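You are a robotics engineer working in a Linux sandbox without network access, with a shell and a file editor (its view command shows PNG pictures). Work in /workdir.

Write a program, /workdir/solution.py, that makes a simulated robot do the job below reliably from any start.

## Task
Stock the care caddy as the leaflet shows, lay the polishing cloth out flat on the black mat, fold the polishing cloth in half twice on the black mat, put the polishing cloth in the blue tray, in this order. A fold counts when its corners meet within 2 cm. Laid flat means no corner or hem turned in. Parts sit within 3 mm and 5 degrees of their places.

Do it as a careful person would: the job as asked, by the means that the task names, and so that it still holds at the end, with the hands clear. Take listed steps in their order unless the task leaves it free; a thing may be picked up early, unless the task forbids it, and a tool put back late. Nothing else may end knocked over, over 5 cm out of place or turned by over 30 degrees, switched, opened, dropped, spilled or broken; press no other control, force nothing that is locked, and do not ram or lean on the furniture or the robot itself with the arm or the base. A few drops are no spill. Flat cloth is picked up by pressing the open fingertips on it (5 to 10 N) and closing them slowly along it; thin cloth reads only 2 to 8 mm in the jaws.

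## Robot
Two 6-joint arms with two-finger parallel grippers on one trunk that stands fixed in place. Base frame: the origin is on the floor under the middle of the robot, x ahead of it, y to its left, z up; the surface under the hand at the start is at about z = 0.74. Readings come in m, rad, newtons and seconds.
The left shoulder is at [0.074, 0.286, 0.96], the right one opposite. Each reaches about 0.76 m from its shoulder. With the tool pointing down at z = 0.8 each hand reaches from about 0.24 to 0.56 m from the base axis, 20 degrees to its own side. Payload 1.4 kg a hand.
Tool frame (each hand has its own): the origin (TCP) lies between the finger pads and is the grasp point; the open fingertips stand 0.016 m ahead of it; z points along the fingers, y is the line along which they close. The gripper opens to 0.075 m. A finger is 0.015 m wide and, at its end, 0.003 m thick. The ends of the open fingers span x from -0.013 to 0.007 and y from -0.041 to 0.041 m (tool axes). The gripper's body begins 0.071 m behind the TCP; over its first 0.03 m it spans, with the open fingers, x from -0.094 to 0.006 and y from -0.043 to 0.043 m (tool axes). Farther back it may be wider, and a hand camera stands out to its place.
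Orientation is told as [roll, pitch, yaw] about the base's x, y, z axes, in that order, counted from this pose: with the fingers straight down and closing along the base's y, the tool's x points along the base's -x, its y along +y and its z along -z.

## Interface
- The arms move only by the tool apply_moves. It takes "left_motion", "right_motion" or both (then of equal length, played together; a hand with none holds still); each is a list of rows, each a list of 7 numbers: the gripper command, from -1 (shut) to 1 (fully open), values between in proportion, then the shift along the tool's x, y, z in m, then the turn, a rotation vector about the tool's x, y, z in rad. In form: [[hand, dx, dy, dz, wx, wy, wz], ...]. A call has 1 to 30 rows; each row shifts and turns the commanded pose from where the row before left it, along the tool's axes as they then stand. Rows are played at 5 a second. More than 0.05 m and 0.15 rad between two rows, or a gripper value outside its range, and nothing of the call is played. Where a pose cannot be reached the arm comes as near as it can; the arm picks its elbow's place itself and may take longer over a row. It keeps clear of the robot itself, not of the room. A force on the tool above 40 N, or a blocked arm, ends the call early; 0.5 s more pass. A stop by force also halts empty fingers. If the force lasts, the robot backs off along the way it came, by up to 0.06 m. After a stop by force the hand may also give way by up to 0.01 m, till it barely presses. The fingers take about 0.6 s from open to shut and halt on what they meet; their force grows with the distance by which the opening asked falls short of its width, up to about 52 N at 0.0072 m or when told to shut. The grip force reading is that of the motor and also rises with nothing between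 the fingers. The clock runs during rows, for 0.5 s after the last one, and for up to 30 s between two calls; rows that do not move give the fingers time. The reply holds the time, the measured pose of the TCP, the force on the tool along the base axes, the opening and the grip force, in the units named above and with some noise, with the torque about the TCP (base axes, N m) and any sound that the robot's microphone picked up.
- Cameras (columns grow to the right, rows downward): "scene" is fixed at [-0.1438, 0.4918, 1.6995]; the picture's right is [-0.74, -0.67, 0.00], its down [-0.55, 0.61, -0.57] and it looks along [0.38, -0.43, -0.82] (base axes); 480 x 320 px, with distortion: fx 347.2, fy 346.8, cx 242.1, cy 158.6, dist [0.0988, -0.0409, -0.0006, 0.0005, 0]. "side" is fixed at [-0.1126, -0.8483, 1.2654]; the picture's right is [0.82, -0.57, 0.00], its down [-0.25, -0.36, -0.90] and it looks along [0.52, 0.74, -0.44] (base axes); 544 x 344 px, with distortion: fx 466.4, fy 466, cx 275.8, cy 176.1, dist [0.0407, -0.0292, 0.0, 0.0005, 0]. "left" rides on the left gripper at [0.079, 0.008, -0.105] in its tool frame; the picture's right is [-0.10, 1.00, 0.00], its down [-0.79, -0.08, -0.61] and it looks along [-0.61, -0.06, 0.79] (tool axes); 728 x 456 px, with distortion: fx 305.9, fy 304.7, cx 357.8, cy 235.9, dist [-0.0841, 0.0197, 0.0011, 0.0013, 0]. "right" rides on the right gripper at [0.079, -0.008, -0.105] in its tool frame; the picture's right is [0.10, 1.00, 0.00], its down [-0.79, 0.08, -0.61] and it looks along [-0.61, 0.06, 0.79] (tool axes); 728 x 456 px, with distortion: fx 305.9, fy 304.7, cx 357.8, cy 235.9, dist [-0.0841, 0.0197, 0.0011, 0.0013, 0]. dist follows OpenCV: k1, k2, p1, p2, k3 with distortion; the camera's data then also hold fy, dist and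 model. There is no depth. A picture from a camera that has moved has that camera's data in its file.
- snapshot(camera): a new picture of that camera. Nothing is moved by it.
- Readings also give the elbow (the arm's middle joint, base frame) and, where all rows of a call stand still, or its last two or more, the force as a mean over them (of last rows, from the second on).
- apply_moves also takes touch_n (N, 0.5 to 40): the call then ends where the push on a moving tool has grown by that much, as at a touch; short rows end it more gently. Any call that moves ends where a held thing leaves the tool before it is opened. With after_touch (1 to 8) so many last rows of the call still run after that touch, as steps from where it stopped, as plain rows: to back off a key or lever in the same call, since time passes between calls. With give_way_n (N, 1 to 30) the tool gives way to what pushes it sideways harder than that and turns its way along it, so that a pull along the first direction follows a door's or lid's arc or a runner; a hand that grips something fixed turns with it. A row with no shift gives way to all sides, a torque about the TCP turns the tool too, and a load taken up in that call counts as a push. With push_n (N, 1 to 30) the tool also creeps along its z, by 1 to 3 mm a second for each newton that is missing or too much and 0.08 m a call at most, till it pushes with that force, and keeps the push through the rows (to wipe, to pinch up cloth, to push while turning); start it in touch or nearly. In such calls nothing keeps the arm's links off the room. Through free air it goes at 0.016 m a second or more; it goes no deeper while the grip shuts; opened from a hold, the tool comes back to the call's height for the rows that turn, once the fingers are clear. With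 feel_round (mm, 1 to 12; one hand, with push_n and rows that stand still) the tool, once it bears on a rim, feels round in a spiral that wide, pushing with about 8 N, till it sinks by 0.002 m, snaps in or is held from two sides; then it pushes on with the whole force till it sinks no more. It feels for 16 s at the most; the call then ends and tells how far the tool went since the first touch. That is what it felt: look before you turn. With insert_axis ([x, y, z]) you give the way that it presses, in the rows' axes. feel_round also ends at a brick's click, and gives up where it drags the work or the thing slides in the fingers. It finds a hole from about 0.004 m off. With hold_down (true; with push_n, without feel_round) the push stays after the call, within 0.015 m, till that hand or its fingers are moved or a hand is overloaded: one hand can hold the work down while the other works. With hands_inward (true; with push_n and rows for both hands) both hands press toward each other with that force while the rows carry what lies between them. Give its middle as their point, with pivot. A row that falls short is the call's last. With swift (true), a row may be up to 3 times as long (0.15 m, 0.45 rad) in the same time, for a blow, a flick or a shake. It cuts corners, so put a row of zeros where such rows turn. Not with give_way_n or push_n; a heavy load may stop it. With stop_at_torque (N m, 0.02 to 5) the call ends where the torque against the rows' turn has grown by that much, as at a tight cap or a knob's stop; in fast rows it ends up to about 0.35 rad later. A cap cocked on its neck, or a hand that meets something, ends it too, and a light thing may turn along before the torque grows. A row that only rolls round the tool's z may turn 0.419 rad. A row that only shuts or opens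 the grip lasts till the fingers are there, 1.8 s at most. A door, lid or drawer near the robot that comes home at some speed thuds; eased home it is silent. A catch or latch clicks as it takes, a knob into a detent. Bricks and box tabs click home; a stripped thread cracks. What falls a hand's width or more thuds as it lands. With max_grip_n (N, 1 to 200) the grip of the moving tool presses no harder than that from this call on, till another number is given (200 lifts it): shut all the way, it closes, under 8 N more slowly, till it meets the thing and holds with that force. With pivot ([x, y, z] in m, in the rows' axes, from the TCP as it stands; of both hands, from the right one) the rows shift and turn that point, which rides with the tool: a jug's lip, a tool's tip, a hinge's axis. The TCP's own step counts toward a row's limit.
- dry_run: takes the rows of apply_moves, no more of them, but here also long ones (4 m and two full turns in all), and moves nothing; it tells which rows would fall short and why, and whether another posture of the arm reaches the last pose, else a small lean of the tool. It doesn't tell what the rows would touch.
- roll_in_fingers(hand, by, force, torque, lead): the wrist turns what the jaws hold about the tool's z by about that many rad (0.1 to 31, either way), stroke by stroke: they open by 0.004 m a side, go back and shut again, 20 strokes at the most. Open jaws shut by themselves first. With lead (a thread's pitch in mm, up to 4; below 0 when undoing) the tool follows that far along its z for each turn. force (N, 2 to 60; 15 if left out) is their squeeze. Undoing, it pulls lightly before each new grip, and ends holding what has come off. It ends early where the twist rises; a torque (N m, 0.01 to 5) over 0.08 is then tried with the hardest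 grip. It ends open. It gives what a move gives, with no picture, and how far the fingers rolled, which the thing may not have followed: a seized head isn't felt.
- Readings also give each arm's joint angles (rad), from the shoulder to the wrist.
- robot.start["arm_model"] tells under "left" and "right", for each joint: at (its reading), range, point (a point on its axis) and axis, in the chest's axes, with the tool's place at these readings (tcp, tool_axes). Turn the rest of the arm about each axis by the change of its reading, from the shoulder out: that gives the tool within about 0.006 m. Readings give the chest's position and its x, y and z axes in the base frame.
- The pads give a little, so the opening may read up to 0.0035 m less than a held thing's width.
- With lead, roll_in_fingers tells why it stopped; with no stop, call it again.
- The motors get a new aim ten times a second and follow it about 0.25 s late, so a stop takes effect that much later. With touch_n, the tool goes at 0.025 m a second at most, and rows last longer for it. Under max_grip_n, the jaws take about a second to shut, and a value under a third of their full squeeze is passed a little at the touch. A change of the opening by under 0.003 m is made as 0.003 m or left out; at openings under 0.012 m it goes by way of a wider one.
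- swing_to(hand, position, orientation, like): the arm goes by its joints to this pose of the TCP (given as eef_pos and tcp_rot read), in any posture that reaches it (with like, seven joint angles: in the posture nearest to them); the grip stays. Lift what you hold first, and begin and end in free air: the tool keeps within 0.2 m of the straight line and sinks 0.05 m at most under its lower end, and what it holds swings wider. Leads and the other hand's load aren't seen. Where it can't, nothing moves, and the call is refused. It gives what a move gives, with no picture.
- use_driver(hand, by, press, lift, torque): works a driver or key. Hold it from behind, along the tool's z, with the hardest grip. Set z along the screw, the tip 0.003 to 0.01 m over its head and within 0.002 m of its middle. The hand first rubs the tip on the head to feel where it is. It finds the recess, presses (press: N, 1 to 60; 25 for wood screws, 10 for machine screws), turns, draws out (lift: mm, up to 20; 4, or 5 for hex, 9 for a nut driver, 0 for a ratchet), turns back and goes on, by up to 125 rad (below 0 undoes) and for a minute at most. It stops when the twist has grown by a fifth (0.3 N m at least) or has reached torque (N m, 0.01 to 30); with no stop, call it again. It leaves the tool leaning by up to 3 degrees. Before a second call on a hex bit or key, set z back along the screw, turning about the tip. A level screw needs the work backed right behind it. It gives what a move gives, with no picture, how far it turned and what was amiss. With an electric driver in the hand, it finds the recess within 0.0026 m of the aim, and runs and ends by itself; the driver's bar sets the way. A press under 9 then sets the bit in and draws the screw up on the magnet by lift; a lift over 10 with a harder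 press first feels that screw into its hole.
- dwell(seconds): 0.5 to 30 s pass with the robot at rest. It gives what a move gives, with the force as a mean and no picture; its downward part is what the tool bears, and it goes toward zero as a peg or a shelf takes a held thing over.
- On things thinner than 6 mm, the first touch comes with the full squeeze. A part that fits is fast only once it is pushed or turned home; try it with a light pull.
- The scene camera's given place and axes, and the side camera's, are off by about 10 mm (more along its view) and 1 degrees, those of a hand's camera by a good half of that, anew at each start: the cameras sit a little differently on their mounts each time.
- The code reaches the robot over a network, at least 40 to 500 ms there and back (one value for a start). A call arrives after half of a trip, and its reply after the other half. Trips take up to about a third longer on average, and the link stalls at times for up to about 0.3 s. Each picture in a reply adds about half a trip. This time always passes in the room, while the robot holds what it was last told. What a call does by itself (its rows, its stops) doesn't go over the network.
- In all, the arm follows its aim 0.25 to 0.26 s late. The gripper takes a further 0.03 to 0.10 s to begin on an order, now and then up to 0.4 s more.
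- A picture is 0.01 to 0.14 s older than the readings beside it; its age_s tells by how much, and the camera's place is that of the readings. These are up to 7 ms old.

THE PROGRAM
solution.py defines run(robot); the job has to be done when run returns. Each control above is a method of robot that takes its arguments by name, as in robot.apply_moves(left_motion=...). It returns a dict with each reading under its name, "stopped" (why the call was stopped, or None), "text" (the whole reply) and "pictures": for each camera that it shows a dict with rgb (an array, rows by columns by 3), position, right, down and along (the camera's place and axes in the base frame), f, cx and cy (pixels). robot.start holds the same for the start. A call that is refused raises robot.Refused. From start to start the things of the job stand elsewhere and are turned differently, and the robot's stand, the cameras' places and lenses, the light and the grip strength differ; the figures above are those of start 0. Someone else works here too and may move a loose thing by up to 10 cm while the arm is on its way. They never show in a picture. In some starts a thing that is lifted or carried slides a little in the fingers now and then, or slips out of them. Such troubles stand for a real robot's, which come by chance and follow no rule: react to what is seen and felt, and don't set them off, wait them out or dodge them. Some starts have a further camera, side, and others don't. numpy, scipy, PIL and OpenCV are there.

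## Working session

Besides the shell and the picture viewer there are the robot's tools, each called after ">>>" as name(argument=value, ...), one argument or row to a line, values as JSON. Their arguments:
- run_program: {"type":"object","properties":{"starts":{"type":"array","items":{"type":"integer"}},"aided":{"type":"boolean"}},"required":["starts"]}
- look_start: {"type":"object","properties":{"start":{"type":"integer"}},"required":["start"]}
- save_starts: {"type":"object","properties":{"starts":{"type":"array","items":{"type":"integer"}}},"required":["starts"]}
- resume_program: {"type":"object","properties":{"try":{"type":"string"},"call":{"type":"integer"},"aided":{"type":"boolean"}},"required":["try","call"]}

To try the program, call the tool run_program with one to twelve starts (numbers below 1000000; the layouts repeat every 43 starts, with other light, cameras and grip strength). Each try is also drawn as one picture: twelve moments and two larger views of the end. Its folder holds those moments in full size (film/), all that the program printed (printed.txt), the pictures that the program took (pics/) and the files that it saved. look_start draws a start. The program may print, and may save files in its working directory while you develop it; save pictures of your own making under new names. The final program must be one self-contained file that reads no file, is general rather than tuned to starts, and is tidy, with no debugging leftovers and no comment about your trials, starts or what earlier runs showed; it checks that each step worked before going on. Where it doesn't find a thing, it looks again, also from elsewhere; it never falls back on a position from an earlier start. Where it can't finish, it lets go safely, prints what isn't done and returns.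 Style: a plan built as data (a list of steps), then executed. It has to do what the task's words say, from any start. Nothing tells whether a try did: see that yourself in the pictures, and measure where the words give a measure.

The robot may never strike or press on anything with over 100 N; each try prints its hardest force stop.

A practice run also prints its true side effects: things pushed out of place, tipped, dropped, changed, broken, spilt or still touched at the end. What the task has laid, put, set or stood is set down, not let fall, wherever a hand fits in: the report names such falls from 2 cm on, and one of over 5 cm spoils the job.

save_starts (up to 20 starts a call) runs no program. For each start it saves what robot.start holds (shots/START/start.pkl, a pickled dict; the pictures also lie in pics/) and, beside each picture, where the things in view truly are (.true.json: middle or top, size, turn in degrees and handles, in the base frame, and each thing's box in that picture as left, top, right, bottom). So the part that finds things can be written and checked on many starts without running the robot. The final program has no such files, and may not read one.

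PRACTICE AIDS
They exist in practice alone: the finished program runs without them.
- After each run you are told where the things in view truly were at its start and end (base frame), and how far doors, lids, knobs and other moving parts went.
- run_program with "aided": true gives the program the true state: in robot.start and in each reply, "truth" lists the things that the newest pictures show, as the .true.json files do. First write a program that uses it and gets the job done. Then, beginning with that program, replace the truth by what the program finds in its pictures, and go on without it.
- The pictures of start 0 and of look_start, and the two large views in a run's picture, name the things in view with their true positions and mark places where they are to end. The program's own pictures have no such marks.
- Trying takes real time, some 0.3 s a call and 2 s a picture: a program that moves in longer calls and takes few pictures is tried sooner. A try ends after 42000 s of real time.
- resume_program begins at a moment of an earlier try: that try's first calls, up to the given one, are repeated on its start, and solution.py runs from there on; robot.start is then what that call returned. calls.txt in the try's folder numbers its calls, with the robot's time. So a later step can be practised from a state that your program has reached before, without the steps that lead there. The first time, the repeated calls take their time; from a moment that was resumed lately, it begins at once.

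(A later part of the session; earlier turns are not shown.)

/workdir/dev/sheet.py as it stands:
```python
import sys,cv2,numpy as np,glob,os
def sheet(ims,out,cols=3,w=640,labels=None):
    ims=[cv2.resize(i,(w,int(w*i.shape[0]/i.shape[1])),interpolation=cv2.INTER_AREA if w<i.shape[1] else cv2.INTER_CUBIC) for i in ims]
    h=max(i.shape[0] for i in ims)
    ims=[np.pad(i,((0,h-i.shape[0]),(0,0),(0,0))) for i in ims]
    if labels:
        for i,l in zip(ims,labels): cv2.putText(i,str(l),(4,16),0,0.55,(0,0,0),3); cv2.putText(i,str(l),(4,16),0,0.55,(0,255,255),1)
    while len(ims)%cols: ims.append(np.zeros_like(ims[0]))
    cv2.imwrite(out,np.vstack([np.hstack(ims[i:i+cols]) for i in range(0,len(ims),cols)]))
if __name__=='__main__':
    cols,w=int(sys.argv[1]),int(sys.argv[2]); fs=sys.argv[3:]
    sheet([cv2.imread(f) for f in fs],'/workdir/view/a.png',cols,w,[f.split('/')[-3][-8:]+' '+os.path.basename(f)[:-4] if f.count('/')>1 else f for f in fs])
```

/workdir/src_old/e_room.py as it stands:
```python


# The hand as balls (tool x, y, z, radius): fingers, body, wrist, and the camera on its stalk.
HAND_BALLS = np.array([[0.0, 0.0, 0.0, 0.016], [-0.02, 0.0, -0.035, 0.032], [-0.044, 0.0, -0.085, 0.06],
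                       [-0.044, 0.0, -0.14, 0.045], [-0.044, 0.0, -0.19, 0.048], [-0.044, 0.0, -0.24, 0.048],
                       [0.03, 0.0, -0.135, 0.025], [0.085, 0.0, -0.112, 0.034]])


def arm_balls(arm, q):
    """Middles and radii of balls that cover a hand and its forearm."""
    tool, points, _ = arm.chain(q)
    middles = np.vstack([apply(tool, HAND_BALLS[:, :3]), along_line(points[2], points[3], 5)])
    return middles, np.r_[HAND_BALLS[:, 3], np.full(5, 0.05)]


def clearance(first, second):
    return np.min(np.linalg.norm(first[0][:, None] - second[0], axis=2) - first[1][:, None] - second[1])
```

```bash
cd /workdir; cat src/e_calibration.py src/e_room.py src/f_cell.py
```

```text
class ArmModel:
    """Where a hand and its camera truly are: joint offsets, sag and the camera's seat, learnt from pictures."""

    SPREAD = np.array([0.02, 0.04, 0.05, 0.05, 0.04, 0.05, 0.0015, 0.0015, 0.002] + [0.0005] * 3 + [0.01] * 3)
    USUAL_SAG = np.array([0.001, 0.0015, 0.004])
    PLAY = np.array([0.0015] * 3 + [0.004] * 3)

    def __init__(self, hand, first_view):
        self.hand, self.arm = hand, hand.arm
        self.told_mount = inverse(self.arm.first) @ first_view.told
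        self.finger_mount = find_mount([first_view], self.told_mount)
        self.errors = np.zeros(len(self.SPREAD))

    def loads(self, q):
        """Weight's torque on the shoulder, the elbow and the wrist."""
        tool, points, axes = self.arm.chain(q)
        masses = [(1.2, (points[1] + points[2]) / 2), (1.0, (points[2] + points[3]) / 2),
                  (0.4, points[4]), (0.9, (points[5] + tool[:3, 3]) / 2)]
        return np.array([sum(axes[j] @ np.cross(at - points[j], [0, 0, -9.81 * mass]) for mass, at in masses[j - 1:])
                         for j in (1, 2, 3)])

    def bend(self, loads, errors):
        return errors[:6] + np.r_[0, (self.USUAL_SAG + errors[6:9]) * loads, 0, 0]

    def mount(self, errors=None):
        tips = frame(np.eye(3), FINGER_TIP[0])
        return tips @ nudge((self.errors if errors is None else errors)[9:]) @ inverse(tips) @ self.finger_mount

    def true_pose(self, read, q):
        return self.arm.forward(q + self.bend(self.loads(q), self.errors)) @ inverse(self.arm.forward(q)) @ read

    def now(self):
        return self.true_pose(self.hand.pose, self.hand.q)

    def reading_for(self, pose):
        """The pose to command so that the hand truly stands at this one."""
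        q = self.arm.solve(pose, self.arm.range[2, 0])
        return self.arm.nearest(self.arm.forward(q - self.bend(self.loads(q), self.errors)))

    def allows(self, q):
        return self.arm.allows(q - self.errors[:6], 0.06)

    def settle(self, view):
        """Gives a picture of this hand's camera its best known pose."""
        view.tool = self.true_pose(view.read, view.q)
        view.mount = self.mount()
        view.pose = view.tool @ view.mount

    def adopt(self, view):
        view.side, view.q, view.opening = self.hand.side, self.hand.q.copy(), self.hand.width
        view.read = view.told @ inverse(self.told_mount)
        view.hidden = gripper_mask(view, self.finger_mount, view.opening)
        self.settle(view)
        return view


class Calibration:
    """Both arms' errors and the landmarks' places, fitted to all sightings so far."""

    def __init__(self, rig):
        start = rig.robot.start["pictures"]
        self.arms = {side: ArmModel(rig.hands[side], View(start[side])) for side in SIDES}
        self.sightings = []

    def note(self, view, landmark, six, information, place):
        """Keeps where the camera stood towards a landmark; the joints' play limits how much that counts."""
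        model = self.arms[view.side]
        limited = information - information @ np.linalg.solve(np.diag(model.PLAY ** -2) + information, information)
        values, vectors = np.linalg.eigh(limited)
        self.sightings.append(dict(
            side=view.side, landmark=landmark, q=view.q, loads=model.loads(view.q),
            rest=inverse(model.arm.forward(view.q)) @ view.read, mount=view.mount,
            camera=inverse(level_frame(place)) @ view.tool @ nudge(six) @ view.mount,
            weight=(vectors * np.sqrt(np.maximum(values, 0))).T))

    def refit(self):
        landmarks = list({id(s["landmark"]): s["landmark"] for s in self.sightings}.values())
        size = len(ArmModel.SPREAD)
        first = {side: i * size for i, side in enumerate(SIDES)}
        places = np.array([landmark.place for landmark in landmarks])
        known = {}

        def misses(x):
            rows = []
            for i, s in enumerate(self.sightings):
                model, errors = self.arms[s["side"]], x[first[s["side"]]:][:size]
                n = landmarks.index(s["landmark"])
                place = places[n] + x[2 * size + 3 * n:][:3]
                key = (i, errors.tobytes(), place.tobytes())
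                if key not in known:
                    camera = model.arm.forward(s["q"] + model.bend(s["loads"], errors)) @ s["rest"] @ model.mount(errors)
                    miss = s["mount"] @ inverse(level_frame(place) @ s["camera"]) @ camera @ inverse(s["mount"])
                    known[key] = s["weight"] @ np.r_[miss[:3, 3], cv2.Rodrigues(miss[:3, :3])[0].ravel()]
                rows.append(known[key])
            return np.concatenate(rows) / 2

        guess = np.r_[self.arms["left"].errors, self.arms["right"].errors, np.zeros(places.size)]
        spread = np.r_[ArmModel.SPREAD, ArmModel.SPREAD, np.full(places.size, 0.1)]
        x = fit(lambda x: 4 * misses(x), guess, spread * 1.0, scale=2.0, rounds=3)
        for side in SIDES:
            self.arms[side].errors = x[first[side]:][:size]
        for landmark, place in zip(landmarks, places + x[2 * size:].reshape(-1, 3)):
            landmark.place = place
        return misses(x) * 2


# Balls (x, y, z, radius; tool axes) that cover a finger from its inner face outward, and the rest of the hand.
FINGER_BALLS = np.array([[x, y, z, radius] for xs, y, z, radius in [
    ((0.004, -0.002), 0.0, 0.013, 0.003), ((0.003, -0.005, -0.012), 0.001, 0.0, 0.004),
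    ((0.002, -0.010, -0.022), 0.003, -0.013, 0.005), ((-0.001, -0.017, -0.033), 0.008, -0.03, 0.008),
    ((-0.004, -0.026, -0.046), 0.012, -0.052, 0.012)] for x in xs])
HAND_BALLS = np.array([[x, y, -0.083, 0.021] for x in (-0.012, -0.044, -0.076) for y in (-0.03, 0.0, 0.03)] + [
    [-0.044, 0.0, -0.11, 0.042], [-0.044, 0.0, -0.166, 0.045], [-0.044, 0.0, -0.216, 0.05],
    [0.03, 0.0, -0.135, 0.022], [0.085, 0.0, -0.115, 0.026]])
FINGER_BALL_COUNT = 2 * len(FINGER_BALLS)
ARMS_MARGIN = 0.018


def arm_balls(arm, q, width):
    """Middles and radii of balls that cover a hand and its forearm, at one set of joint angles or several."""
    fingers = [FINGER_BALLS * [1, sign, 1, 1] + [0, sign * width / 2, 0, 0] for sign in (-1, 1)]
    balls = np.vstack(fingers + [HAND_BALLS])
    tool, points, _ = arm.chain(q)
    elbow, wrist = points[..., 2:3, :], points[..., 3:4, :]
    forearm = elbow + np.linspace(0, 1, 5)[:, None] * (wrist - elbow)
    return np.concatenate([apply(tool, balls[:, :3]), forearm], -2), np.r_[balls[:, 3], 0.06, 0.042, 0.042, 0.042, 0.04]


def between(first, second):
    """The least room between the balls of two arms, for each of their postures."""
    distances = np.linalg.norm(first[0][..., :, None, :] - second[0][..., None, :, :], axis=-1)
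    return np.min(distances - first[1][:, None] - second[1], axis=(-2, -1)) - ARMS_MARGIN


def beyond(offsets):
    """Distance from a solid, given how far a point lies outside each of its faces."""
    return np.linalg.norm(np.maximum(offsets, 0), axis=-1) + np.minimum(offsets.max(axis=-1), 0)


class Block:
    def __init__(self, pose, half):
        self.pose, self.half = pose, np.array(half, float)

    def distance(self, points):
        return beyond(np.abs(apply(inverse(self.pose), points)) - self.half)

    def corners(self):
        return apply(self.pose, self.half * [[x, y, z] for x in (-1, 1) for y in (-1, 1) for z in (-1, 1)])


class Rim(Block):
    """The four walls of a tray."""

    def distance(self, points):
        inner = np.abs(apply(inverse(self.pose), points))[..., :2] - self.half[:2] + 0.008
        return np.maximum(super().distance(points), -inner.max(axis=-1))


class Post:
    """An upright cylinder."""

    def __init__(self, top, radius):
        self.top, self.radius = np.array(top, float), radius

    def distance(self, points):
        off = points - self.top
        return beyond(np.stack([np.hypot(off[..., 0], off[..., 1]) - self.radius, off[..., 2]], -1))

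    def corners(self):
        return np.vstack([at_height(self.top, z) + self.radius * circle(10) for z in (TABLE_Z, self.top[2])])


class Room:
    """What the arms must keep clear of."""

    def __init__(self):
        self.things = {"robot": Block(frame(np.eye(3), [-0.037, 0.0, 0.66]), (0.2, 0.425, 0.2))}

    def clearance(self, balls, skip=()):
        middles, radii = balls
        least = middles[..., 2] - radii - MAT_Z
        least[..., :FINGER_BALL_COUNT] += 0.025
        for name, thing in self.things.items():
            if name not in skip:
                least = np.minimum(least, thing.distance(middles) - radii)
        return least.min(axis=-1)


class Cell:
    """The robot in true coordinates: moves, pictures and the lie of the table."""

    def __init__(self, robot):
        self.rig = Rig(robot)
        self.hands = self.rig.hands
        self.calibration = Calibration(self.rig)
        self.arms = self.calibration.arms
        self.room = Room()
        self.mat = self.tray = self.caddy = None

    def pose(self, side):
        return self.arms[side].now()

    def tips(self, side):
        return tips_of(self.pose(side))

    def radial(self, side, point):
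        return heading(np.asarray(point[:2]) - self.hands[side].arm.base[:2])

    def balls(self, side, poses, width):
        arm = self.hands[side].arm
        return arm_balls(arm, arm.solve(poses), width)

    def bulk(self, side, q, width):
        """The arm's balls both where it truly is and where the robot takes it to be, at one posture or several."""
        model = self.arms[side]
        q = np.atleast_2d(q)
        return arm_balls(model.arm, np.stack([q, q - model.bend(model.loads(q.mean(axis=0)), model.errors)]), width)

    def bulk_at(self, side, poses, width):
        return self.bulk(side, self.hands[side].arm.solve(np.array(poses)), width)

    def room_at(self, side, poses, width, skip=()):
        """How much room the arm has at a pose, or at each of several; -1 where it cannot get there."""
        arm = self.hands[side].arm
        q = arm.solve(poses)
        return np.where(self.arms[side].allows(q), self.room.clearance(arm_balls(arm, q, width), skip), -1.0)

    def leaning(self, side, point, axes, least=0.0, width=0.0):
        """The pose with the fingertips at this point that leans out from these axes no more than it must."""
        leans = least + np.radians(np.arange(0, 86, 5))
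        poses = with_tips_at(point, rot(np.outer(leans, level(self.radial(side, point) - math.pi / 2))) @ axes)
        fitting = np.flatnonzero(self.room_at(side, poses, width) > 0.004)
        return poses[fitting[0]] if len(fitting) else None

    def above(self, side, pose, height):
        """A pose drawn back from this one by that height, leaning out if the arm's reach asks for it."""
        back = -height * unit(pose[:3, 2] - UP)
        found = self.leaning(side, tips_of(pose) + back, pose[:3, :3])
        return self.hands[side].arm.nearest(shifted(pose, back)) if found is None else found

    def stance(self, side, point, yaw=None, least=0.0):
        yaw = self.radial(side, point) if yaw is None else yaw
        pose = self.leaning(side, np.array(point, float), tool_axes(yaw), least)
        if pose is None:
            raise Trouble(f"the {side} hand cannot reach {np.round(point, 2)}")
        return pose

    def home(self, side):
        middle = 0.0 if self.mat is None else self.mat.place[1]
        return self.stance(side, [0.27, middle + self.hands[side].sign * 0.42, 0.98])

    def move(self, goals, grips=None, **options):
        """Moves the hands to true poses, or through lists of them. Returns why it stopped early, or None."""
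        readings = {side: [self.arms[side].reading_for(pose) for pose in (goal if isinstance(goal, list) else [goal])]
                    for side, goal in goals.items()}
        return self.rig.go(readings, grips, **options)

    def shift(self, shifts, grips=None, **options):
        return self.rig.go({side: shifted(self.hands[side].goal, by) for side, by in shifts.items()}, grips, **options)

    def set_grips(self, grips, rows=1):
        paths = {}
        for side, grip in grips.items():
            hand = self.hands[side]
            paths[side] = [(hand.goal, g) for g in np.linspace(hand.grip, grip, rows + 1)[1:]]
        return self.rig.play(paths)

    def sweep(self, side, poses):
        """The arm's postures all along its way, by its joints, through these poses."""
        q = self.hands[side].arm.solve(np.array(poses))
        return np.vstack([np.linspace(a, b, 12) for a, b in zip(q, q[1:])])

    def way(self, side, start, goal, width):
        """The shortest of a few ways between two poses that keeps clear of the room."""
        ways = [[goal]]
        for height in (0.86, 0.92, 0.98):
            up, over = [self.leaning(side, at_height(tips_of(pose), max(height, tips_of(pose)[2])), pose[:3, :3], width=width)
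                        for pose in (start, goal)]
            ways += [[pose for pose in via if pose is not None] + [goal] for via in ([up], [over], [up, over])]
        ways.append(ways[-1][:1] + [self.home(side)] + ways[-1][1:])
        rooms = []
        for way in ways:
            room = self.room.clearance(arm_balls(self.hands[side].arm, self.sweep(side, [start] + way), width))
            if room.min() > min(0.02, room[0], room[-1]) - 0.002:
                return way
            rooms.append(room.min())
        return ways[int(np.argmax(rooms))]

    def schedule(self, goals, widths):
        """Stages, each a way for one hand or both, that take the hands to their goals clear of each other."""
        orders = [[goals]] + [[{side: goals[side]} for side in order] for order in (list(goals), list(goals)[::-1])]
        for side in SIDES:
            orders.append([{side: self.home(side)}] + [{s: goals[s]} for s in (other_side(side), side) if s in goals])
        tried = []
        for order in orders:
            now, stages, room = {side: self.pose(side) for side in SIDES}, [], []
            for stage in order:
                ways = {side: self.way(side, now[side], goal, widths[side]) for side, goal in stage.items()}
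                legs = max(len(way) for way in ways.values())
                ends = {**now, **stage}
                sweeps = [self.sweep(side, ([now[side]] + ways.get(side, []) + [ends[side]] * legs)[:legs + 1]) for side in SIDES]
                room += list(between(*[self.bulk(side, q, widths[side]) for side, q in zip(SIDES, sweeps)]).min(axis=0))
                now = ends
                stages.append(ways)
            if min(room) > min(0.015, room[0], room[-1]) - 0.002:
                return stages
            tried.append((min(room), stages))
        return max(tried, key=lambda t: t[0])[1]

    def travel(self, goals, widths=None, speed=0.25, rest=0):
        """Takes the hands through free air to these poses, with their fingers at these widths."""
        grips = {side: grip_for(width) for side, width in (widths or {}).items()}
        for _ in range(3):
            spans = {side: max(hand.width, (widths or {}).get(side, 0.0)) for side, hand in self.hands.items()}
            for stage in self.schedule(goals, spans):
                if self.move(stage, grips, speed=speed, rest=rest, by_joints=True, persist=True):
                    self.shift({side: [0, hand.sign * 0.03, 0.02] for side, hand in self.hands.items()})
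                    break
            if all(np.dot(gap(self.pose(side), goal), (1, 0.2)) < 0.03 for side, goal in goals.items()):
                return
        raise Hindered("a hand could not get to where it was sent")

    def look(self, side):
        view = self.arms[side].adopt(View(self.rig.picture(side)))
        other = other_side(side)
        view.hide_balls(*self.balls(other, self.pose(other), self.hands[other].width))
        return view

    def look_at(self, side, point, back, height, yaw=0.0):
        """A picture taken with the open hand this far short of a point, at this height over the table."""
        point = at_height(point, TABLE_Z + height) - back * level(yaw)
        self.travel({side: self.stance(side, [max(point[0], 0.25), *point[1:]], yaw)}, {side: OPEN_WIDTH}, rest=1)
        return self.look(side)

    def learn(self, views, landmarks, reaches=(12, 6, 3)):
        """Fits the arms' errors anew, with what these pictures show of the landmarks."""
        for view in views:
            for landmark in landmarks:
                seen = sight(view, landmark, landmark.place, reaches, [0.01] * 3 + [0.02] * 3)
                if seen and seen[2] > 0.5:
                    self.calibration.note(view, landmark, *seen[:2], landmark.place)
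        self.calibration.refit()
        for view in views:
            self.arms[view.side].settle(view)

    def find(self, kind, side, views, hidden=False):
        """The tray or the caddy, on this hand's side of the mat; looks from other places if these pictures do not show it."""
        centre = self.mat.place[:2] + [0.0, self.hands[side].sign * 0.34]
        stances = [(0.03, 0.28, 0.0), (0.1, 0.3, 0.5), (0.1, 0.3, -0.5), (-0.08, 0.24, 0.0)]
        while True:
            score, found = max([(0.0, None)] + [locate(view, kind, centre, 0.19, 30, hidden) for view in views], key=lambda f: f[0])
            if score > 0.3:
                self.room.things[kind.name] = (Rim if kind is Tray else Block)(*found.box())
                return found
            if not stances:
                raise Trouble(f"the {kind.name} was not found")
            views, hidden = [self.look_at(side, centre, *stances.pop(0))], False

    def find_mat(self):
        views = [self.arms[side].adopt(View(self.rig.robot.start["pictures"][side])) for side in SIDES]
        for side in SIDES + (None,):
            score, place = max((match_rectangle(view, Mat, (0.42, 0.0), 0.25) for view in views), key=lambda m: m[0])
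            if score > 0.9:
                self.mat = Mat(place)
                return views
            if side is None:
                raise Trouble("the black mat was not found")
            sign = self.hands[side].sign
            views.append(self.look_at(side, [0.4, sign * 0.12], 0.08, 0.3, -sign * 0.5))

    def survey(self):
        """Finds the mat, learns both arms' errors from views of it, and finds what stands round it."""
        views = self.find_mat()
        middle = self.mat.place
        for back, out, z, lean, turn in [(0.10, 0.20, 0.95, 0, -45), (0.12, 0.13, 1.06, 15, -10),
                                         (0.16, 0.14, 0.93, 0, 30), (-0.02, 0.20, 0.95, 0, -55)]:
            goals = {}
            for side, hand in self.hands.items():
                point = [max(middle[0] - back, 0.27), middle[1] + hand.sign * out, z - 0.016]
                yaw = self.radial(side, point) + hand.sign * math.radians(turn)
                goals[side] = self.stance(side, point, yaw, math.radians(lean))
            self.travel(goals, rest=1)
            views += [self.look(side) for side in SIDES]
        for view in views:
            score, place = match_rectangle(view, Mat, middle, 0.06)
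            seen = score > 0.9 and sight(view, self.mat, place, (25, 14, 8, 4, 3), [0.02] * 3 + [0.05] * 3)
            if seen and seen[2] > 0.5:
                self.calibration.note(view, self.mat, *seen[:2], place)
        self.learn(views, [])
        self.calibration.sightings.clear()
        self.learn(views, [self.mat])
        score, foot = match_leaflet(views, self.mat)
        if score < 0.4:
            score, foot = match_leaflet(views + [self.look_at("right", middle, 0.08, 0.3, 0.0)], self.mat)
        if score >= 0.4:
            sheet = frame(rot(foot[2] * UP) @ rot([0, 0.32, 0]), at_height(foot, TABLE_Z))
            self.room.things["leaflet"] = Block(sheet @ frame(np.eye(3), [0.045, 0, 0.14]), (0.05, LEAFLET_WIDTH / 2 + 0.02, 0.15))
        self.tray = self.find(Tray, "left", views)
        self.caddy = self.find(Caddy, "right", views)
```

```bash
cd /workdir; cat src/i_part_sight.py src/j_stocking.py dev/hooks.py dev/x_stock.py dev/lib.py
```

```text
class Part:
    """One of the caddy's parts: round about its axis, with a profile of (height, radius) from the foot up."""

    def __init__(self, name, profile, grip, patches):
        self.name, self.profile = name, np.array(profile)
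        self.patches, self.tints, self.spreads = map(np.array, zip(*patches))
        self.height, self.top_radius = self.profile[-1]
        self.radius = self.profile[:, 1].max()
        self.grip_height, self.grip_width = grip

    def radius_at(self, z):
        return np.interp(z, *self.profile.T)

    def post(self, foot):
        return Post(foot + self.height * UP, self.radius)

    def corners(self):
        return np.vstack([z * UP + radius * circle(12) for z, radius in self.profile])

    def outline(self, eye):
        """The top's rim, the flanks and the near half of the foot, as seen from the eye."""
        facing, far = heading(eye), math.hypot(eye[0], eye[1])
        ring = circle(28)
        pieces = [(self.height * UP + self.top_radius * ring, np.cross(ring, UP), ring)]
        if far > 1.3 * self.radius:
            arc = level(facing + np.linspace(-0.9, 0.9, 15) * math.acos(self.radius / far))
            pieces.append((self.radius * arc, np.cross(arc, UP), arc))
        for (low, wide), (high, narrow) in zip(self.profile, self.profile[1:]):
            slope = (narrow - wide) / (high - low)
            for z in np.arange(low + 0.002, high, 0.004):
                share = (self.radius_at(z) + slope * (eye[2] - z)) / far
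                if abs(share) < 0.7:
                    sides = level(facing + np.array([-1, 1]) * math.acos(share))
                    pieces.append((z * UP + self.radius_at(z) * sides, UP + slope * sides, sides))
        return [np.vstack(column) for column in zip(*pieces)]

    def edges(self, view, pixels, normals, reach):
        rise = np.gradient(profiles(view.cached(root_colours), pixels, normals, reach), axis=1)
        return np.linalg.norm(ndimage.gaussian_filter1d(rise, 0.8 if reach > 4 else 0.3, axis=1), axis=2) / 0.22

    def oddness(self, view, foot):
        """How far the colours of its top and near side are off what they should be, in spreads squared."""
        eye = view.pose[:3, 3]
        arc = level(heading(eye - foot) + np.linspace(-0.8, 0.8, 9))
        spots = [self.height * UP + 0.5 * self.top_radius * circle(9)] + [z * UP + self.radius_at(z) * arc for z in self.patches[1:]]
        pixels = view.project(foot + np.array(spots))
        seen = sample((~view.hidden).astype(np.float32), pixels).mean(axis=1) > 0.6
        seen[1:] &= apart(eye, foot) - self.radius > 0.12 * (eye[2] - foot[2])
        off = (np.median(sample(view.cached(tints), pixels), axis=1) - self.tints) / self.spreads
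        return np.mean(np.where(seen, np.minimum(np.sum(off ** 2, axis=1), 24), [24, 5, 5]))

    def match(self, view, pose, reaches, spread, hidden=False):
        """Its pose as fitted to the picture from this guess, and the share of its outline that fits."""
        local = inverse(view.pose) @ pose
        found = match_outline(view, self, lambda six: local @ nudge(six), reaches, spread, hidden)
        return (pose @ nudge(found[0]), found[2]) if found else (pose, 0.0)

    def candidates(self, view, centre, half, count):
        """Feet of the likeliest places at which the picture shows a disc like its top."""
        step = 0.0015
        grid = level_grid([*centre[:2], 0], half, step, TABLE_Z + self.height)
        pixels = view.project(grid)
        down, across = np.gradient(sample(view.cached(root_colours), pixels), axis=(0, 1))
        rise = down + 1j * across
        free = ndimage.binary_erosion(sample((~view.hidden).astype(np.float32), pixels) > 0.99)
        lines = free * np.sum(rise ** 2, axis=2) / (np.sum(np.abs(rise) ** 2, axis=2) + 0.1)
        offsets = np.add.outer(np.arange(-22, 23), 1j * np.arange(-22, 23))
        ring = np.exp(-(np.abs(offsets) - self.top_radius / step) ** 2 / 1.5)
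        score = signal.fftconvolve(lines, ring / ring.sum() * np.exp(-2j * np.angle(offsets)), "same").real
        best = (score == ndimage.maximum_filter(score, 9)) & (score > 0.2)
        return [at_height(point, TABLE_Z) for point in grid[best][np.argsort(-score[best])[:count]]]


def root_colours(rgb):
    return np.sqrt(cv2.GaussianBlur(rgb.astype(np.float32), (0, 0), 0.7))


def tints(rgb):
    """Brightness, redness and yellowness, each counted from that of the green table."""
    logs = log_colours(rgb)
    image = np.dstack([logs.mean(axis=2), logs[..., 0] - logs[..., 1], yellowness(rgb)])
    table = (greenness(rgb) > 0.07) & (greenness(rgb) < 0.3) & (logs[..., 1] > logs[..., 0])
    return image - np.median(image[table] if table.sum() > 500 else image.reshape(-1, 3), axis=0)


# Patches are (height, tints, their spread); the first is the top face.
PARTS = [
    Part("floor oil bottle", [(0, 0.019), (0.072, 0.019), (0.083, 0.0105), (0.100, 0.0105)], (0.060, 0.038),
         [(0.100, (-0.5, 0.14, -0.03), (0.45, 0.04, 0.08)), (0.025, (-0.8, -0.24, 0.15), (0.35, 0.07, 0.08)),
          (0.077, (-0.3, -0.2, 0.13), (0.3, 0.12, 0.08))]),
    Part("beeswax jar", [(0, 0.027), (0.040, 0.027)], (0.036, 0.054),
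         [(0.040, (0.3, 0.19, 0.75), (0.3, 0.1, 0.45)), (0.015, (-0.16, 0.18, 0.18), (0.4, 0.04, 0.14)),
          (0.034, (-0.37, 0.33, 1.1), (0.35, 0.07, 0.35))]),
    Part("felt buffer", [(0, 0.022), (0.017, 0.022), (0.023, 0.0115), (0.045, 0.015), (0.048, 0.0135)], (0.044, 0.030),
         [(0.048, (0.3, 0.32, 0.36), (0.2, 0.08, 0.1)), (0.012, (-0.38, 0.35, 0.4), (0.35, 0.05, 0.08)),
          (0.036, (-0.25, 0.41, 0.52), (0.35, 0.04, 0.07))]),
    Part("light stain pot", [(0, 0.015), (0.047, 0.015)], (0.042, 0.030),
         [(0.047, (0.54, 0.13, 0.05), (0.2, 0.05, 0.11)), (0.013, (-0.13, 0.17, 0.13), (0.35, 0.04, 0.07)),
          (0.038, (0.05, 0.21, 0.26), (0.3, 0.04, 0.09))]),
    Part("dark stain pot", [(0, 0.015), (0.047, 0.015)], (0.042, 0.030),
         [(0.047, (-0.3, 0.36, 0.2), (0.35, 0.13, 0.14)), (0.013, (-0.17, 0.16, 0.13), (0.4, 0.04, 0.07)),
          (0.038, (-1.0, 0.33, 0.29), (0.3, 0.12, 0.11))])]


class Stocking:
    """Finding the parts and standing each in its hole, with the right hand."""

    SIDE = "right"
    DEPTH = 0.013
    STANCES = [(0.17, 0.24, 0.0), (0.13, 0.24, -0.7), (0.13, 0.24, 0.7), (0.03, 0.22, 0.0), (0.24, 0.3, -0.3)]

    def __init__(self, cell):
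        self.cell, self.hand, self.things = cell, cell.hands[self.SIDE], cell.room.things
        self.loose, self.feet = list(PARTS), {}

    def note(self, part, foot):
        self.feet[part] = foot
        self.things[part.name] = part.post(foot)

    def masked(self, view, but=None):
        """Pixels that the parts cover."""
        return np.any([view.hidden] + [view.covered_by(part.post(foot).corners(), 3)
                                       for part, foot in self.feet.items() if part is not but], axis=0)

    def spot(self, view):
        """Notes where the picture shows loose parts, and returns those."""
        found = []
        for part in self.loose:
            for foot in part.candidates(view, self.cell.mat.place + [-0.02, -0.28, 0], (0.28, 0.42), 18):
                if self.things["caddy"].distance(foot + 0.01 * UP) > 0.005 and part.oddness(view, foot) < 11:
                    pose, share = part.match(view, frame(np.eye(3), foot), (4, 3), [0.01, 0.01, 0.003] + [0.001] * 3)
                    found.append((min(share, 0.75) - part.oddness(view, pose[:3, 3]) / 14, part, at_height(pose[:3, 3], TABLE_Z)))
        taken = {}
        for score, part, foot in sorted(found, key=lambda f: -f[0]):
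            if score > 0.25 and part not in taken and all(apart(foot, at) > 0.028 for at in taken.values()):
                taken[part] = foot
                self.note(part, foot)
        return set(taken)

    def search(self, part):
        """Looks for the loose parts, from one place after another till it has seen them all."""
        cell, seen = self.cell, set()
        for stance in self.STANCES:
            view = cell.look_at(self.SIDE, cell.caddy.place, *stance)
            if len(self.loose) == len(PARTS) and not self.feet:
                cell.learn([view], [cell.mat, cell.caddy])
                self.things["caddy"] = Block(*cell.caddy.box())
            seen |= self.spot(view)
            if len(seen) == len(self.loose):
                break
        if part not in seen:
            raise Trouble(f"the {part.name} was not found standing on the table")

    @staticmethod
    def holding(part, foot, yaw, lean):
        """The hand's pose when it holds the part with its foot at this point."""
        return frame(tool_axes(yaw, lean), foot + part.grip_height * UP)

    def tightness(self, part, foot, lean, width, skip=()):
        """Yaws at which the hand can come down on a part that stands here, with a cost for each."""
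        radial = self.cell.radial(self.SIDE, foot)
        yaws = radial + np.radians(np.arange(-105, 106, 15))
        poses = self.holding(part, foot, yaws, lean)
        room = np.min([self.cell.room_at(self.SIDE, raised(poses, rise), width, (part.name, *skip)) for rise in (0.0, 0.025, 0.06)], axis=0)
        return [(120 * max(0.016 - r, 0) + 0.15 * abs(yaw - radial), yaw) for r, yaw in zip(room, yaws) if r > 0.001]

    def route(self, part, start, lean, first, last):
        """Poses that carry the part from its foot at start to above its hole, as low as the way is clear; or None."""
        hole = self.cell.caddy.hole(part.name)
        aside = np.cross(UP, unit((hole - start) * [1, 1, 0]))
        rims = np.vstack([z * UP + part.radius * circle(8) for z in (0.0, 0.02, part.height)])
        for height, detour in sorted(((h, d) for h in (0.784, 0.806, 0.83, 0.86) for d in (0, 0.05, -0.05, 0.1, -0.1)),
                                     key=lambda way: way[0] + 0.2 * abs(way[1])):
            stations = np.array([[*at_height(point, height), yaw] for point, yaw in
                                 ((start, first), ((start + hole) / 2 + detour * aside, (first + last) / 2), (hole, last))])
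            fine = np.vstack([np.linspace(a, b, 10) for a, b in zip(stations, stations[1:])])
            room = self.cell.room_at(self.SIDE, self.holding(part, fine[:, :3], fine[:, 3], lean), part.grip_width, (part.name,))
            clear = min(thing.distance(fine[:, None, :3] + rims).min() for name, thing in self.things.items() if name != part.name)
            if min(room.min(), clear) > min(0.014, room[0] - 0.001, room[-1] - 0.001) and room.min() > 0 and clear > 0.006:
                return [self.holding(part, station[:3], station[3], lean) for station in stations]
        return None

    def plan(self, part):
        """The hand's pose at the part, and the poses from there to above its hole."""
        foot, seat = self.feet[part], self.cell.caddy.hole(part.name) - self.DEPTH * UP
        choices = [(picking + 1.5 * placing + abs(lean - 0.2) + 0.1 * abs(last - first), lean, first, last)
                   for lean in np.radians([0, 8, 16, 24, 32])
                   for picking, first in self.tightness(part, foot, lean, self.opening(part))
                   for placing, last in self.tightness(part, seat, lean, part.grip_width + 0.012, ["caddy"])]
        for _, lean, first, last in sorted(choices)[:40]:
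            poses = self.route(part, foot, lean, first, last)
            if poses:
                return self.holding(part, foot, first, lean), poses
        raise Trouble(f"there is no clear way to carry the {part.name}")

    @staticmethod
    def opening(part):
        return min(OPEN_WIDTH, part.grip_width + 0.024)

    def holds(self, part):
        return abs(self.hand.width - part.grip_width + 0.001) < 0.007 and self.hand.grip < -0.9

    def fetch(self, part):
        """Takes the part. Returns the poses that carry it, or None if it is no longer where it was."""
        cell, side = self.cell, self.SIDE
        for _ in range(4):
            known = dict(self.feet)
            pose, way = self.plan(part)
            cell.travel({side: raised(pose, 0.06)}, {side: self.opening(part)}, rest=1)
            if part not in self.spot(cell.look(side)):
                return None
            if all(other in known and apart(foot, known[other]) < 0.015 for other, foot in self.feet.items()):
                break
        else:
            return None
        shift = self.feet[part] - known[part]
        pose, way[0] = shifted(pose, shift), shifted(way[0], shift)
        cell.move({side: raised(pose, 0.035)}, speed=0.1)
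        cell.rig.trim([side], 0.002)
        if cell.move({side: pose}, speed=0.08, rest=1):
            return None
        cell.rig.trim([side])
        seen, share = part.match(cell.look(side), frame(np.eye(3), self.feet[part]), (12, 6, 3), [0.006] * 3 + [0.01] * 3)
        off = (seen[:3, 3] - self.feet[part]) * [1, 1, 0]
        if share < 0.4 or np.linalg.norm(off) > 0.012:
            return None
        if np.linalg.norm(off) > 0.002:
            cell.shift({side: off})
        self.stood = inverse(cell.pose(side)) @ frame(np.eye(3), seen[:3, 3])
        cell.set_grips({side: grip_for(part.grip_width + 0.004)}, 2)
        cell.set_grips({side: -1.0}, 2)
        return way if self.holds(part) else None

    def measure(self, part, reaches):
        """From one picture: how the hand truly stands to the caddy (a shift in its axes) and how the part lies in it."""
        cell = self.cell
        view = cell.look(self.SIDE)
        pose, share = part.match(view, view.tool @ self.stood, reaches, [0.003, 0.001, 0.003, 0.03, 0.03, 0.001])
        if share > 0.4:
            self.stood = inverse(view.tool) @ pose
        hidden = self.masked(view, part) | view.covered_by(apply(view.tool @ self.stood, part.corners()), 4)
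        for _ in range(2):
            seen = sight(view, cell.caddy, cell.caddy.place, reaches, [0.006] * 3 + [0.008] * 3, hidden)
            if seen and seen[2] > 0.55:
                return nudge(seen[0])
            cell.caddy = locate(view, Caddy, cell.caddy.place, 0.12, 30, hidden)[1] or cell.caddy
            self.things["caddy"] = Block(*cell.caddy.box())
        return None

    def foot_off(self, part, fix):
        """Where the held part's foot is, from the middle of its hole's rim."""
        return (self.cell.pose(self.SIDE) @ fix @ self.stood)[:3, 3] - self.cell.caddy.hole(part.name)

    def bring(self, part, fix, height, **options):
        """Moves the held part upright over its hole, its foot this high above the rim."""
        tool = self.cell.pose(self.SIDE) @ fix
        lying = tool @ self.stood
        upright = frame(rot(np.cross(lying[:3, 2], UP)) @ lying[:3, :3], self.cell.caddy.hole(part.name) + height * UP)
        return self.cell.move({self.SIDE: upright @ inverse(self.stood) @ inverse(fix)}, rest=1, **options)

    def seat(self, part):
        """Lowers the held part into its hole; true once it stands on the hole's floor."""
        cell, side = self.cell, self.SIDE
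        for _ in range(3):
            for reaches in ((20, 10, 5, 3), (6, 3)):
                fix = self.measure(part, reaches)
                if fix is None or self.bring(part, fix, 0.005, speed=0.06) or not self.holds(part):
                    return False
                cell.rig.trim([side], 0.0007, 4)
                say('  hover', self.foot_off(part, fix) * 1000, 'six', fix[:3, 3] * 1000, np.degrees(rotvec(fix[:3, :3])), 'stood', self.stood[:3, 3] * 1000, np.degrees((cell.pose(side) @ fix @ self.stood)[:2, 2]), self.hand.force)
            self.bring(part, fix, -0.009, speed=0.025)
            say('  down', self.foot_off(part, fix) * 1000, self.hand.force)
            if self.foot_off(part, fix)[2] > -0.004 and self.holds(part):
                tag('rim'); cell.look(side)
                down = cell.pose(side)[:3, :3].T @ -UP
                cell.rig.play({side: [(self.hand.goal, -1.0)] * 2}, push_n=8, feel_round=4, insert_axis=down.tolist())
                say('  felt', self.foot_off(part, fix) * 1000, self.hand.force)
            if not self.holds(part):
                return False
            if self.foot_off(part, fix)[2] < -0.004:
                cell.shift({side: (-self.DEPTH - 0.005 - self.foot_off(part, fix)[2]) * UP}, speed=0.03, rest=1)
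                say('  floor', self.foot_off(part, fix) * 1000, self.hand.force)
                tag('seated'); cell.look(side)
                return True
            self.bring(part, fix, 0.012, speed=0.06)
        return False

    def let_go(self, part):
        cell, side = self.cell, self.SIDE
        cell.set_grips({side: grip_for(part.grip_width + 0.012)}, 2)
        cell.move({side: raised(cell.pose(side), 0.06)}, speed=0.1, persist=True)

    def seated(self, part):
        """Whether a picture shows the part upright in its hole."""
        cell = self.cell
        view, foot = cell.look(self.SIDE), cell.caddy.hole(part.name) - self.DEPTH * UP
        self.note(part, foot)
        seen = sight(view, cell.caddy, cell.caddy.place, (10, 5, 3), [0.006] * 3 + [0.008] * 3, self.masked(view))
        if seen:
            view.pose = view.tool @ nudge(seen[0]) @ view.mount
        pose, share = part.match(view, frame(np.eye(3), foot), (8, 4, 3), [0.003, 0.003, 0.004, 0.02, 0.02, 0.001])
        say('  seated?', (pose[:3, 3] - foot) * 1000, np.degrees(pose[:2, 2]), round(share, 2), seen and seen[2])
        return share > 0.35 and np.linalg.norm(pose[:3, 3] - foot) < 0.006

    def stock(self, part):
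        cell, side = self.cell, self.SIDE
        cell.travel({"left": cell.home("left")})
        for _ in range(3):
            tag('search'); self.search(part); say(part.name, {p.name[:5]: ((f - at_height(TR(p.name)['centre'], TABLE_Z))[:2] * 1000).round().tolist() for p, f in self.feet.items() if p in self.loose and TR(p.name)})
            tag('fetch'); way = self.fetch(part)
            say('  fetch', way and [np.round([*tips_of(p), math.degrees(heading(-p[:3, 0])), math.degrees(math.acos(-p[2, 2]))], 3) for p in (way[0], way[-1])], self.hand.width, self.hand.force)
            if way and not cell.move({side: way}, speed=0.12, rest=1) and self.holds(part):
                tag('seat'); done = self.seat(part)
                self.let_go(part)
                tag('check'); ok = self.seated(part); t = TR(part.name); say('  RESULT', done, ok, ((np.array(t['centre']) - TR('care caddy')['centre'])[:2] - HOLES[part.name][:2]) * 1000, t['foot_top_z'], t['tilt'], TR('care caddy')['centre'], TR('care caddy')['yaw'])
                self.loose.remove(part)
                return
            cell.set_grips({side: grip_for(self.opening(part))}, 2)
            cell.move({side: raised(cell.pose(side), 0.06)}, persist=True)
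            tag('lost'); cell.look(side); say('  LOST', TR(part.name))
        raise Trouble(f"the {part.name} could not be put in its hole")

# ---------------- development hooks ----------------
import pickle, time, os, sys, traceback
np.set_printoptions(precision=3, suppress=True, linewidth=200)
_LOG = open('log.txt', 'w')
_STATE = dict(calls=0, truth={}, t0=time.time(), shots=0, t=0)
def say(*a):
    print(f"[{_STATE['calls']} t{_STATE['t']} r{time.time()-_STATE['t0']:.0f}]", *a, file=_LOG, flush=True)
def TR(name='polishing cloth'):
    return _STATE['truth'].get(name)
class Spy:
    def __init__(self, robot):
        self._r = robot; self.start = robot.start; self.Refused = robot.Refused
        _STATE['truth'].update({t['name']: t for t in robot.start.get('truth', [])})
    def __getattr__(self, name):
        f = getattr(self._r, name)
        def call(**kw):
            r = f(**kw); _STATE['calls'] += 1; _STATE['t'] = r.get('t', _STATE['t'])
            _STATE['truth'].update({t['name']: t for t in r.get('truth', [])})
            odd = {k: v for k, v in r.items() if k not in ('text', 'truth', 'pictures', 't', 'taken') and not k.startswith(('left_', 'right_', 'chest')) and 'joints allow' not in k and v is not None}
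            if odd: say('   note', name, {k: v for k, v in kw.items() if 'motion' not in k}, str(odd)[:330])
            return r
        return call
    def __getstate__(self): return dict(start=self.start)
    def __setstate__(self, d): self.__dict__.update(d); self._r = None
_look = Cell.look
def _spy_look(self, side, *a, **k):
    v = _look(self, side, *a, **k); _STATE['shots'] += 1
    os.makedirs('views', exist_ok=True)
    v.name = f"{_STATE['calls']:03d}_{side}"
    d = {k: x for k, x in v.__dict__.items() if k not in ('images', 'hidden', 'rgb')}
    d['png'] = cv2.imencode('.png', v.rgb)[1]; d['hid'] = np.packbits(v.hidden); d['truth'] = dict(_STATE['truth']); d['tag'] = _STATE.get('tag')
    d['tools'] = {s: self.pose(s) for s in SIDES}; d['widths'] = {s: self.hands[s].width for s in SIDES}; d['mat'] = None if self.mat is None else self.mat.place
    pickle.dump(d, open(f'views/{v.name}.pkl', 'wb'))
    return v
Cell.look = _spy_look
def tag(t): _STATE['tag'] = t
def run(robot):
    robot = Spy(robot); c = Cell(robot); tag('survey')
    try:
        c.survey(); say('mat', c.mat.place, TR('black mat')['top'], c.caddy.place, c.tray.place)
        k = Stocking(c)
        for part in PARTS:
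            try: k.stock(part)
            except Trouble as e: say('TROUBLE', e); k.loose.remove(part)
        tag('final'); c.look_at('right', c.caddy.place, 0.1, 0.26)
        tag('leaflet'); c.move({'right': c.stance('right', [c.mat.place[0]-0.02, c.mat.place[1]-0.2, 1.0], 0.0, 0.7)}, rest=1); c.look('right')
    except Exception: say(traceback.format_exc())
import sys,pickle,glob,json,os
_ns={}
for f in sorted(glob.glob('/workdir/src/*.py')): exec(compile(open(f).read(),f,'exec'),globals())
sys.path.insert(0,'/workdir/dev')
from sheet import sheet
np.set_printoptions(precision=4,suppress=True,linewidth=160)
def start(s): return pickle.load(open(f'/workdir/shots/{s}/start.pkl','rb'))
def truth(s):
    th={}
    for f in glob.glob(f'/workdir/shots/{s}/pics/*.true.json'):
        for t in json.load(open(f))['things']: th[t['name']]=t
    return th
STARTS=sorted(int(x) for x in os.listdir('/workdir/shots'))
def zoom(im,x0,y0,x1,y1,k=3,step=20,gain=1.0):
    c=cv2.resize(np.clip(im[y0:y1,x0:x1]*gain,0,255).astype(np.uint8),None,fx=k,fy=k,interpolation=cv2.INTER_CUBIC)
    for x in range(-(-x0//step)*step,x1,step):
        X=int((x-x0+.5)*k); cv2.line(c,(X,0),(X,8),(0,0,255)); cv2.putText(c,str(x),(X-12,20),0,0.38,(0,0,255))
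        for y in range(-(-y0//step)*step,y1,step): cv2.circle(c,(X,int((y-y0+.5)*k)),1,(0,0,255),-1)
    for y in range(-(-y0//step)*step,y1,step):
        Y=int((y-y0+.5)*k); cv2.putText(c,str(y),(0,Y+4),0,0.38,(0,0,255))
    return c
def load_view(f):
    d=pickle.load(open(f,'rb')); v=View.__new__(View); v.__dict__.update(d); v.images={}
    v.rgb=cv2.imdecode(d['png'],1); v.hidden=np.unpackbits(d['hid'])[:v.height*v.width].reshape(v.height,v.width)>0
    return v
def views(run,tag=None):
    vs=[load_view(f) for f in sorted(glob.glob(f'{run}/views/*.pkl'))]
    return [v for v in vs if tag is None or str(v.tag).startswith(tag)]
def marked(v):
    im=v.rgb[...,::-1].copy(); c=v.truth.get('polishing cloth')
    if c:
        for i,p in enumerate(v.project(np.array(c['own_corners']))):
            if np.isfinite(p).all() and abs(p).max()<3000: cv2.circle(im,tuple(np.round(p).astype(int)),7,[(0,0,255),(255,0,0),(255,0,255),(255,255,0)][i],2)
    return im
def ortho(vs,centre,half=0.27,z=MAT_Z+0.003,step=0.001):
    g=level_grid([*centre[:2],0],(half,half),step,z); acc=np.zeros(g.shape,np.float32); best=np.full(g.shape[:2],-9.0)
    for v in vs:
        px=v.project(g); ok=sample((~v.hidden).astype(np.float32),px)>.99
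        d=g-v.pose[:3,3]; sc=np.where(ok,-np.linalg.norm(d[...,:2],axis=2),-9); up=sc>best
        acc[up]=sample(v.rgb,px)[up]; best=np.maximum(best,sc)
    return acc[...,::-1].astype(np.uint8).copy(),g
def drawtop(vs,centre,half=0.27,z=MAT_Z+0.003,tips=True):
    im,g=ortho(vs,centre,half,z); P=lambda p:(int(round((p[1]-g[0,0,1])/.001)),int(round((p[0]-g[0,0,0])/.001)))
    f=Footprint(vs,centre,half,z)
    if tips:
        for t in f.tips(): cv2.line(im,P(t.point),P(t.point-0.015*t.inward),(0,0,255),2)
    for i,p in enumerate(vs[0].truth['polishing cloth']['own_corners']): cv2.circle(im,P(p),6,[(0,0,255),(255,0,0),(255,0,255),(255,255,0)][i],2)
    return im[::-1,::-1].copy()
def show(ims,cols=3,w=640,labels=None): sheet(ims,'/workdir/view/a.png',cols,w,labels)
class Still:
    Refused=RuntimeError
    def __init__(s,n): s.start=start(n)
def cell_at(n,mat=None):
    c=Cell(Still(n)); m=truth(n)['black mat']['top'] if mat is None else mat; c.mat=Mat([m[0],m[1],0]); return c
def virtual(c,side,pose,width,otherpose=None):
    v=View(c.rig.robot.start['pictures'][side]); v.pose=pose@c.arms[side].mount(); v.hidden=gripper_mask(v,c.arms[side].finger_mount,width)
    if otherpose is not None: v.hide_balls(*c.balls(SIDES[1-SIDES.index(side)],otherpose,width))
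    return v
```

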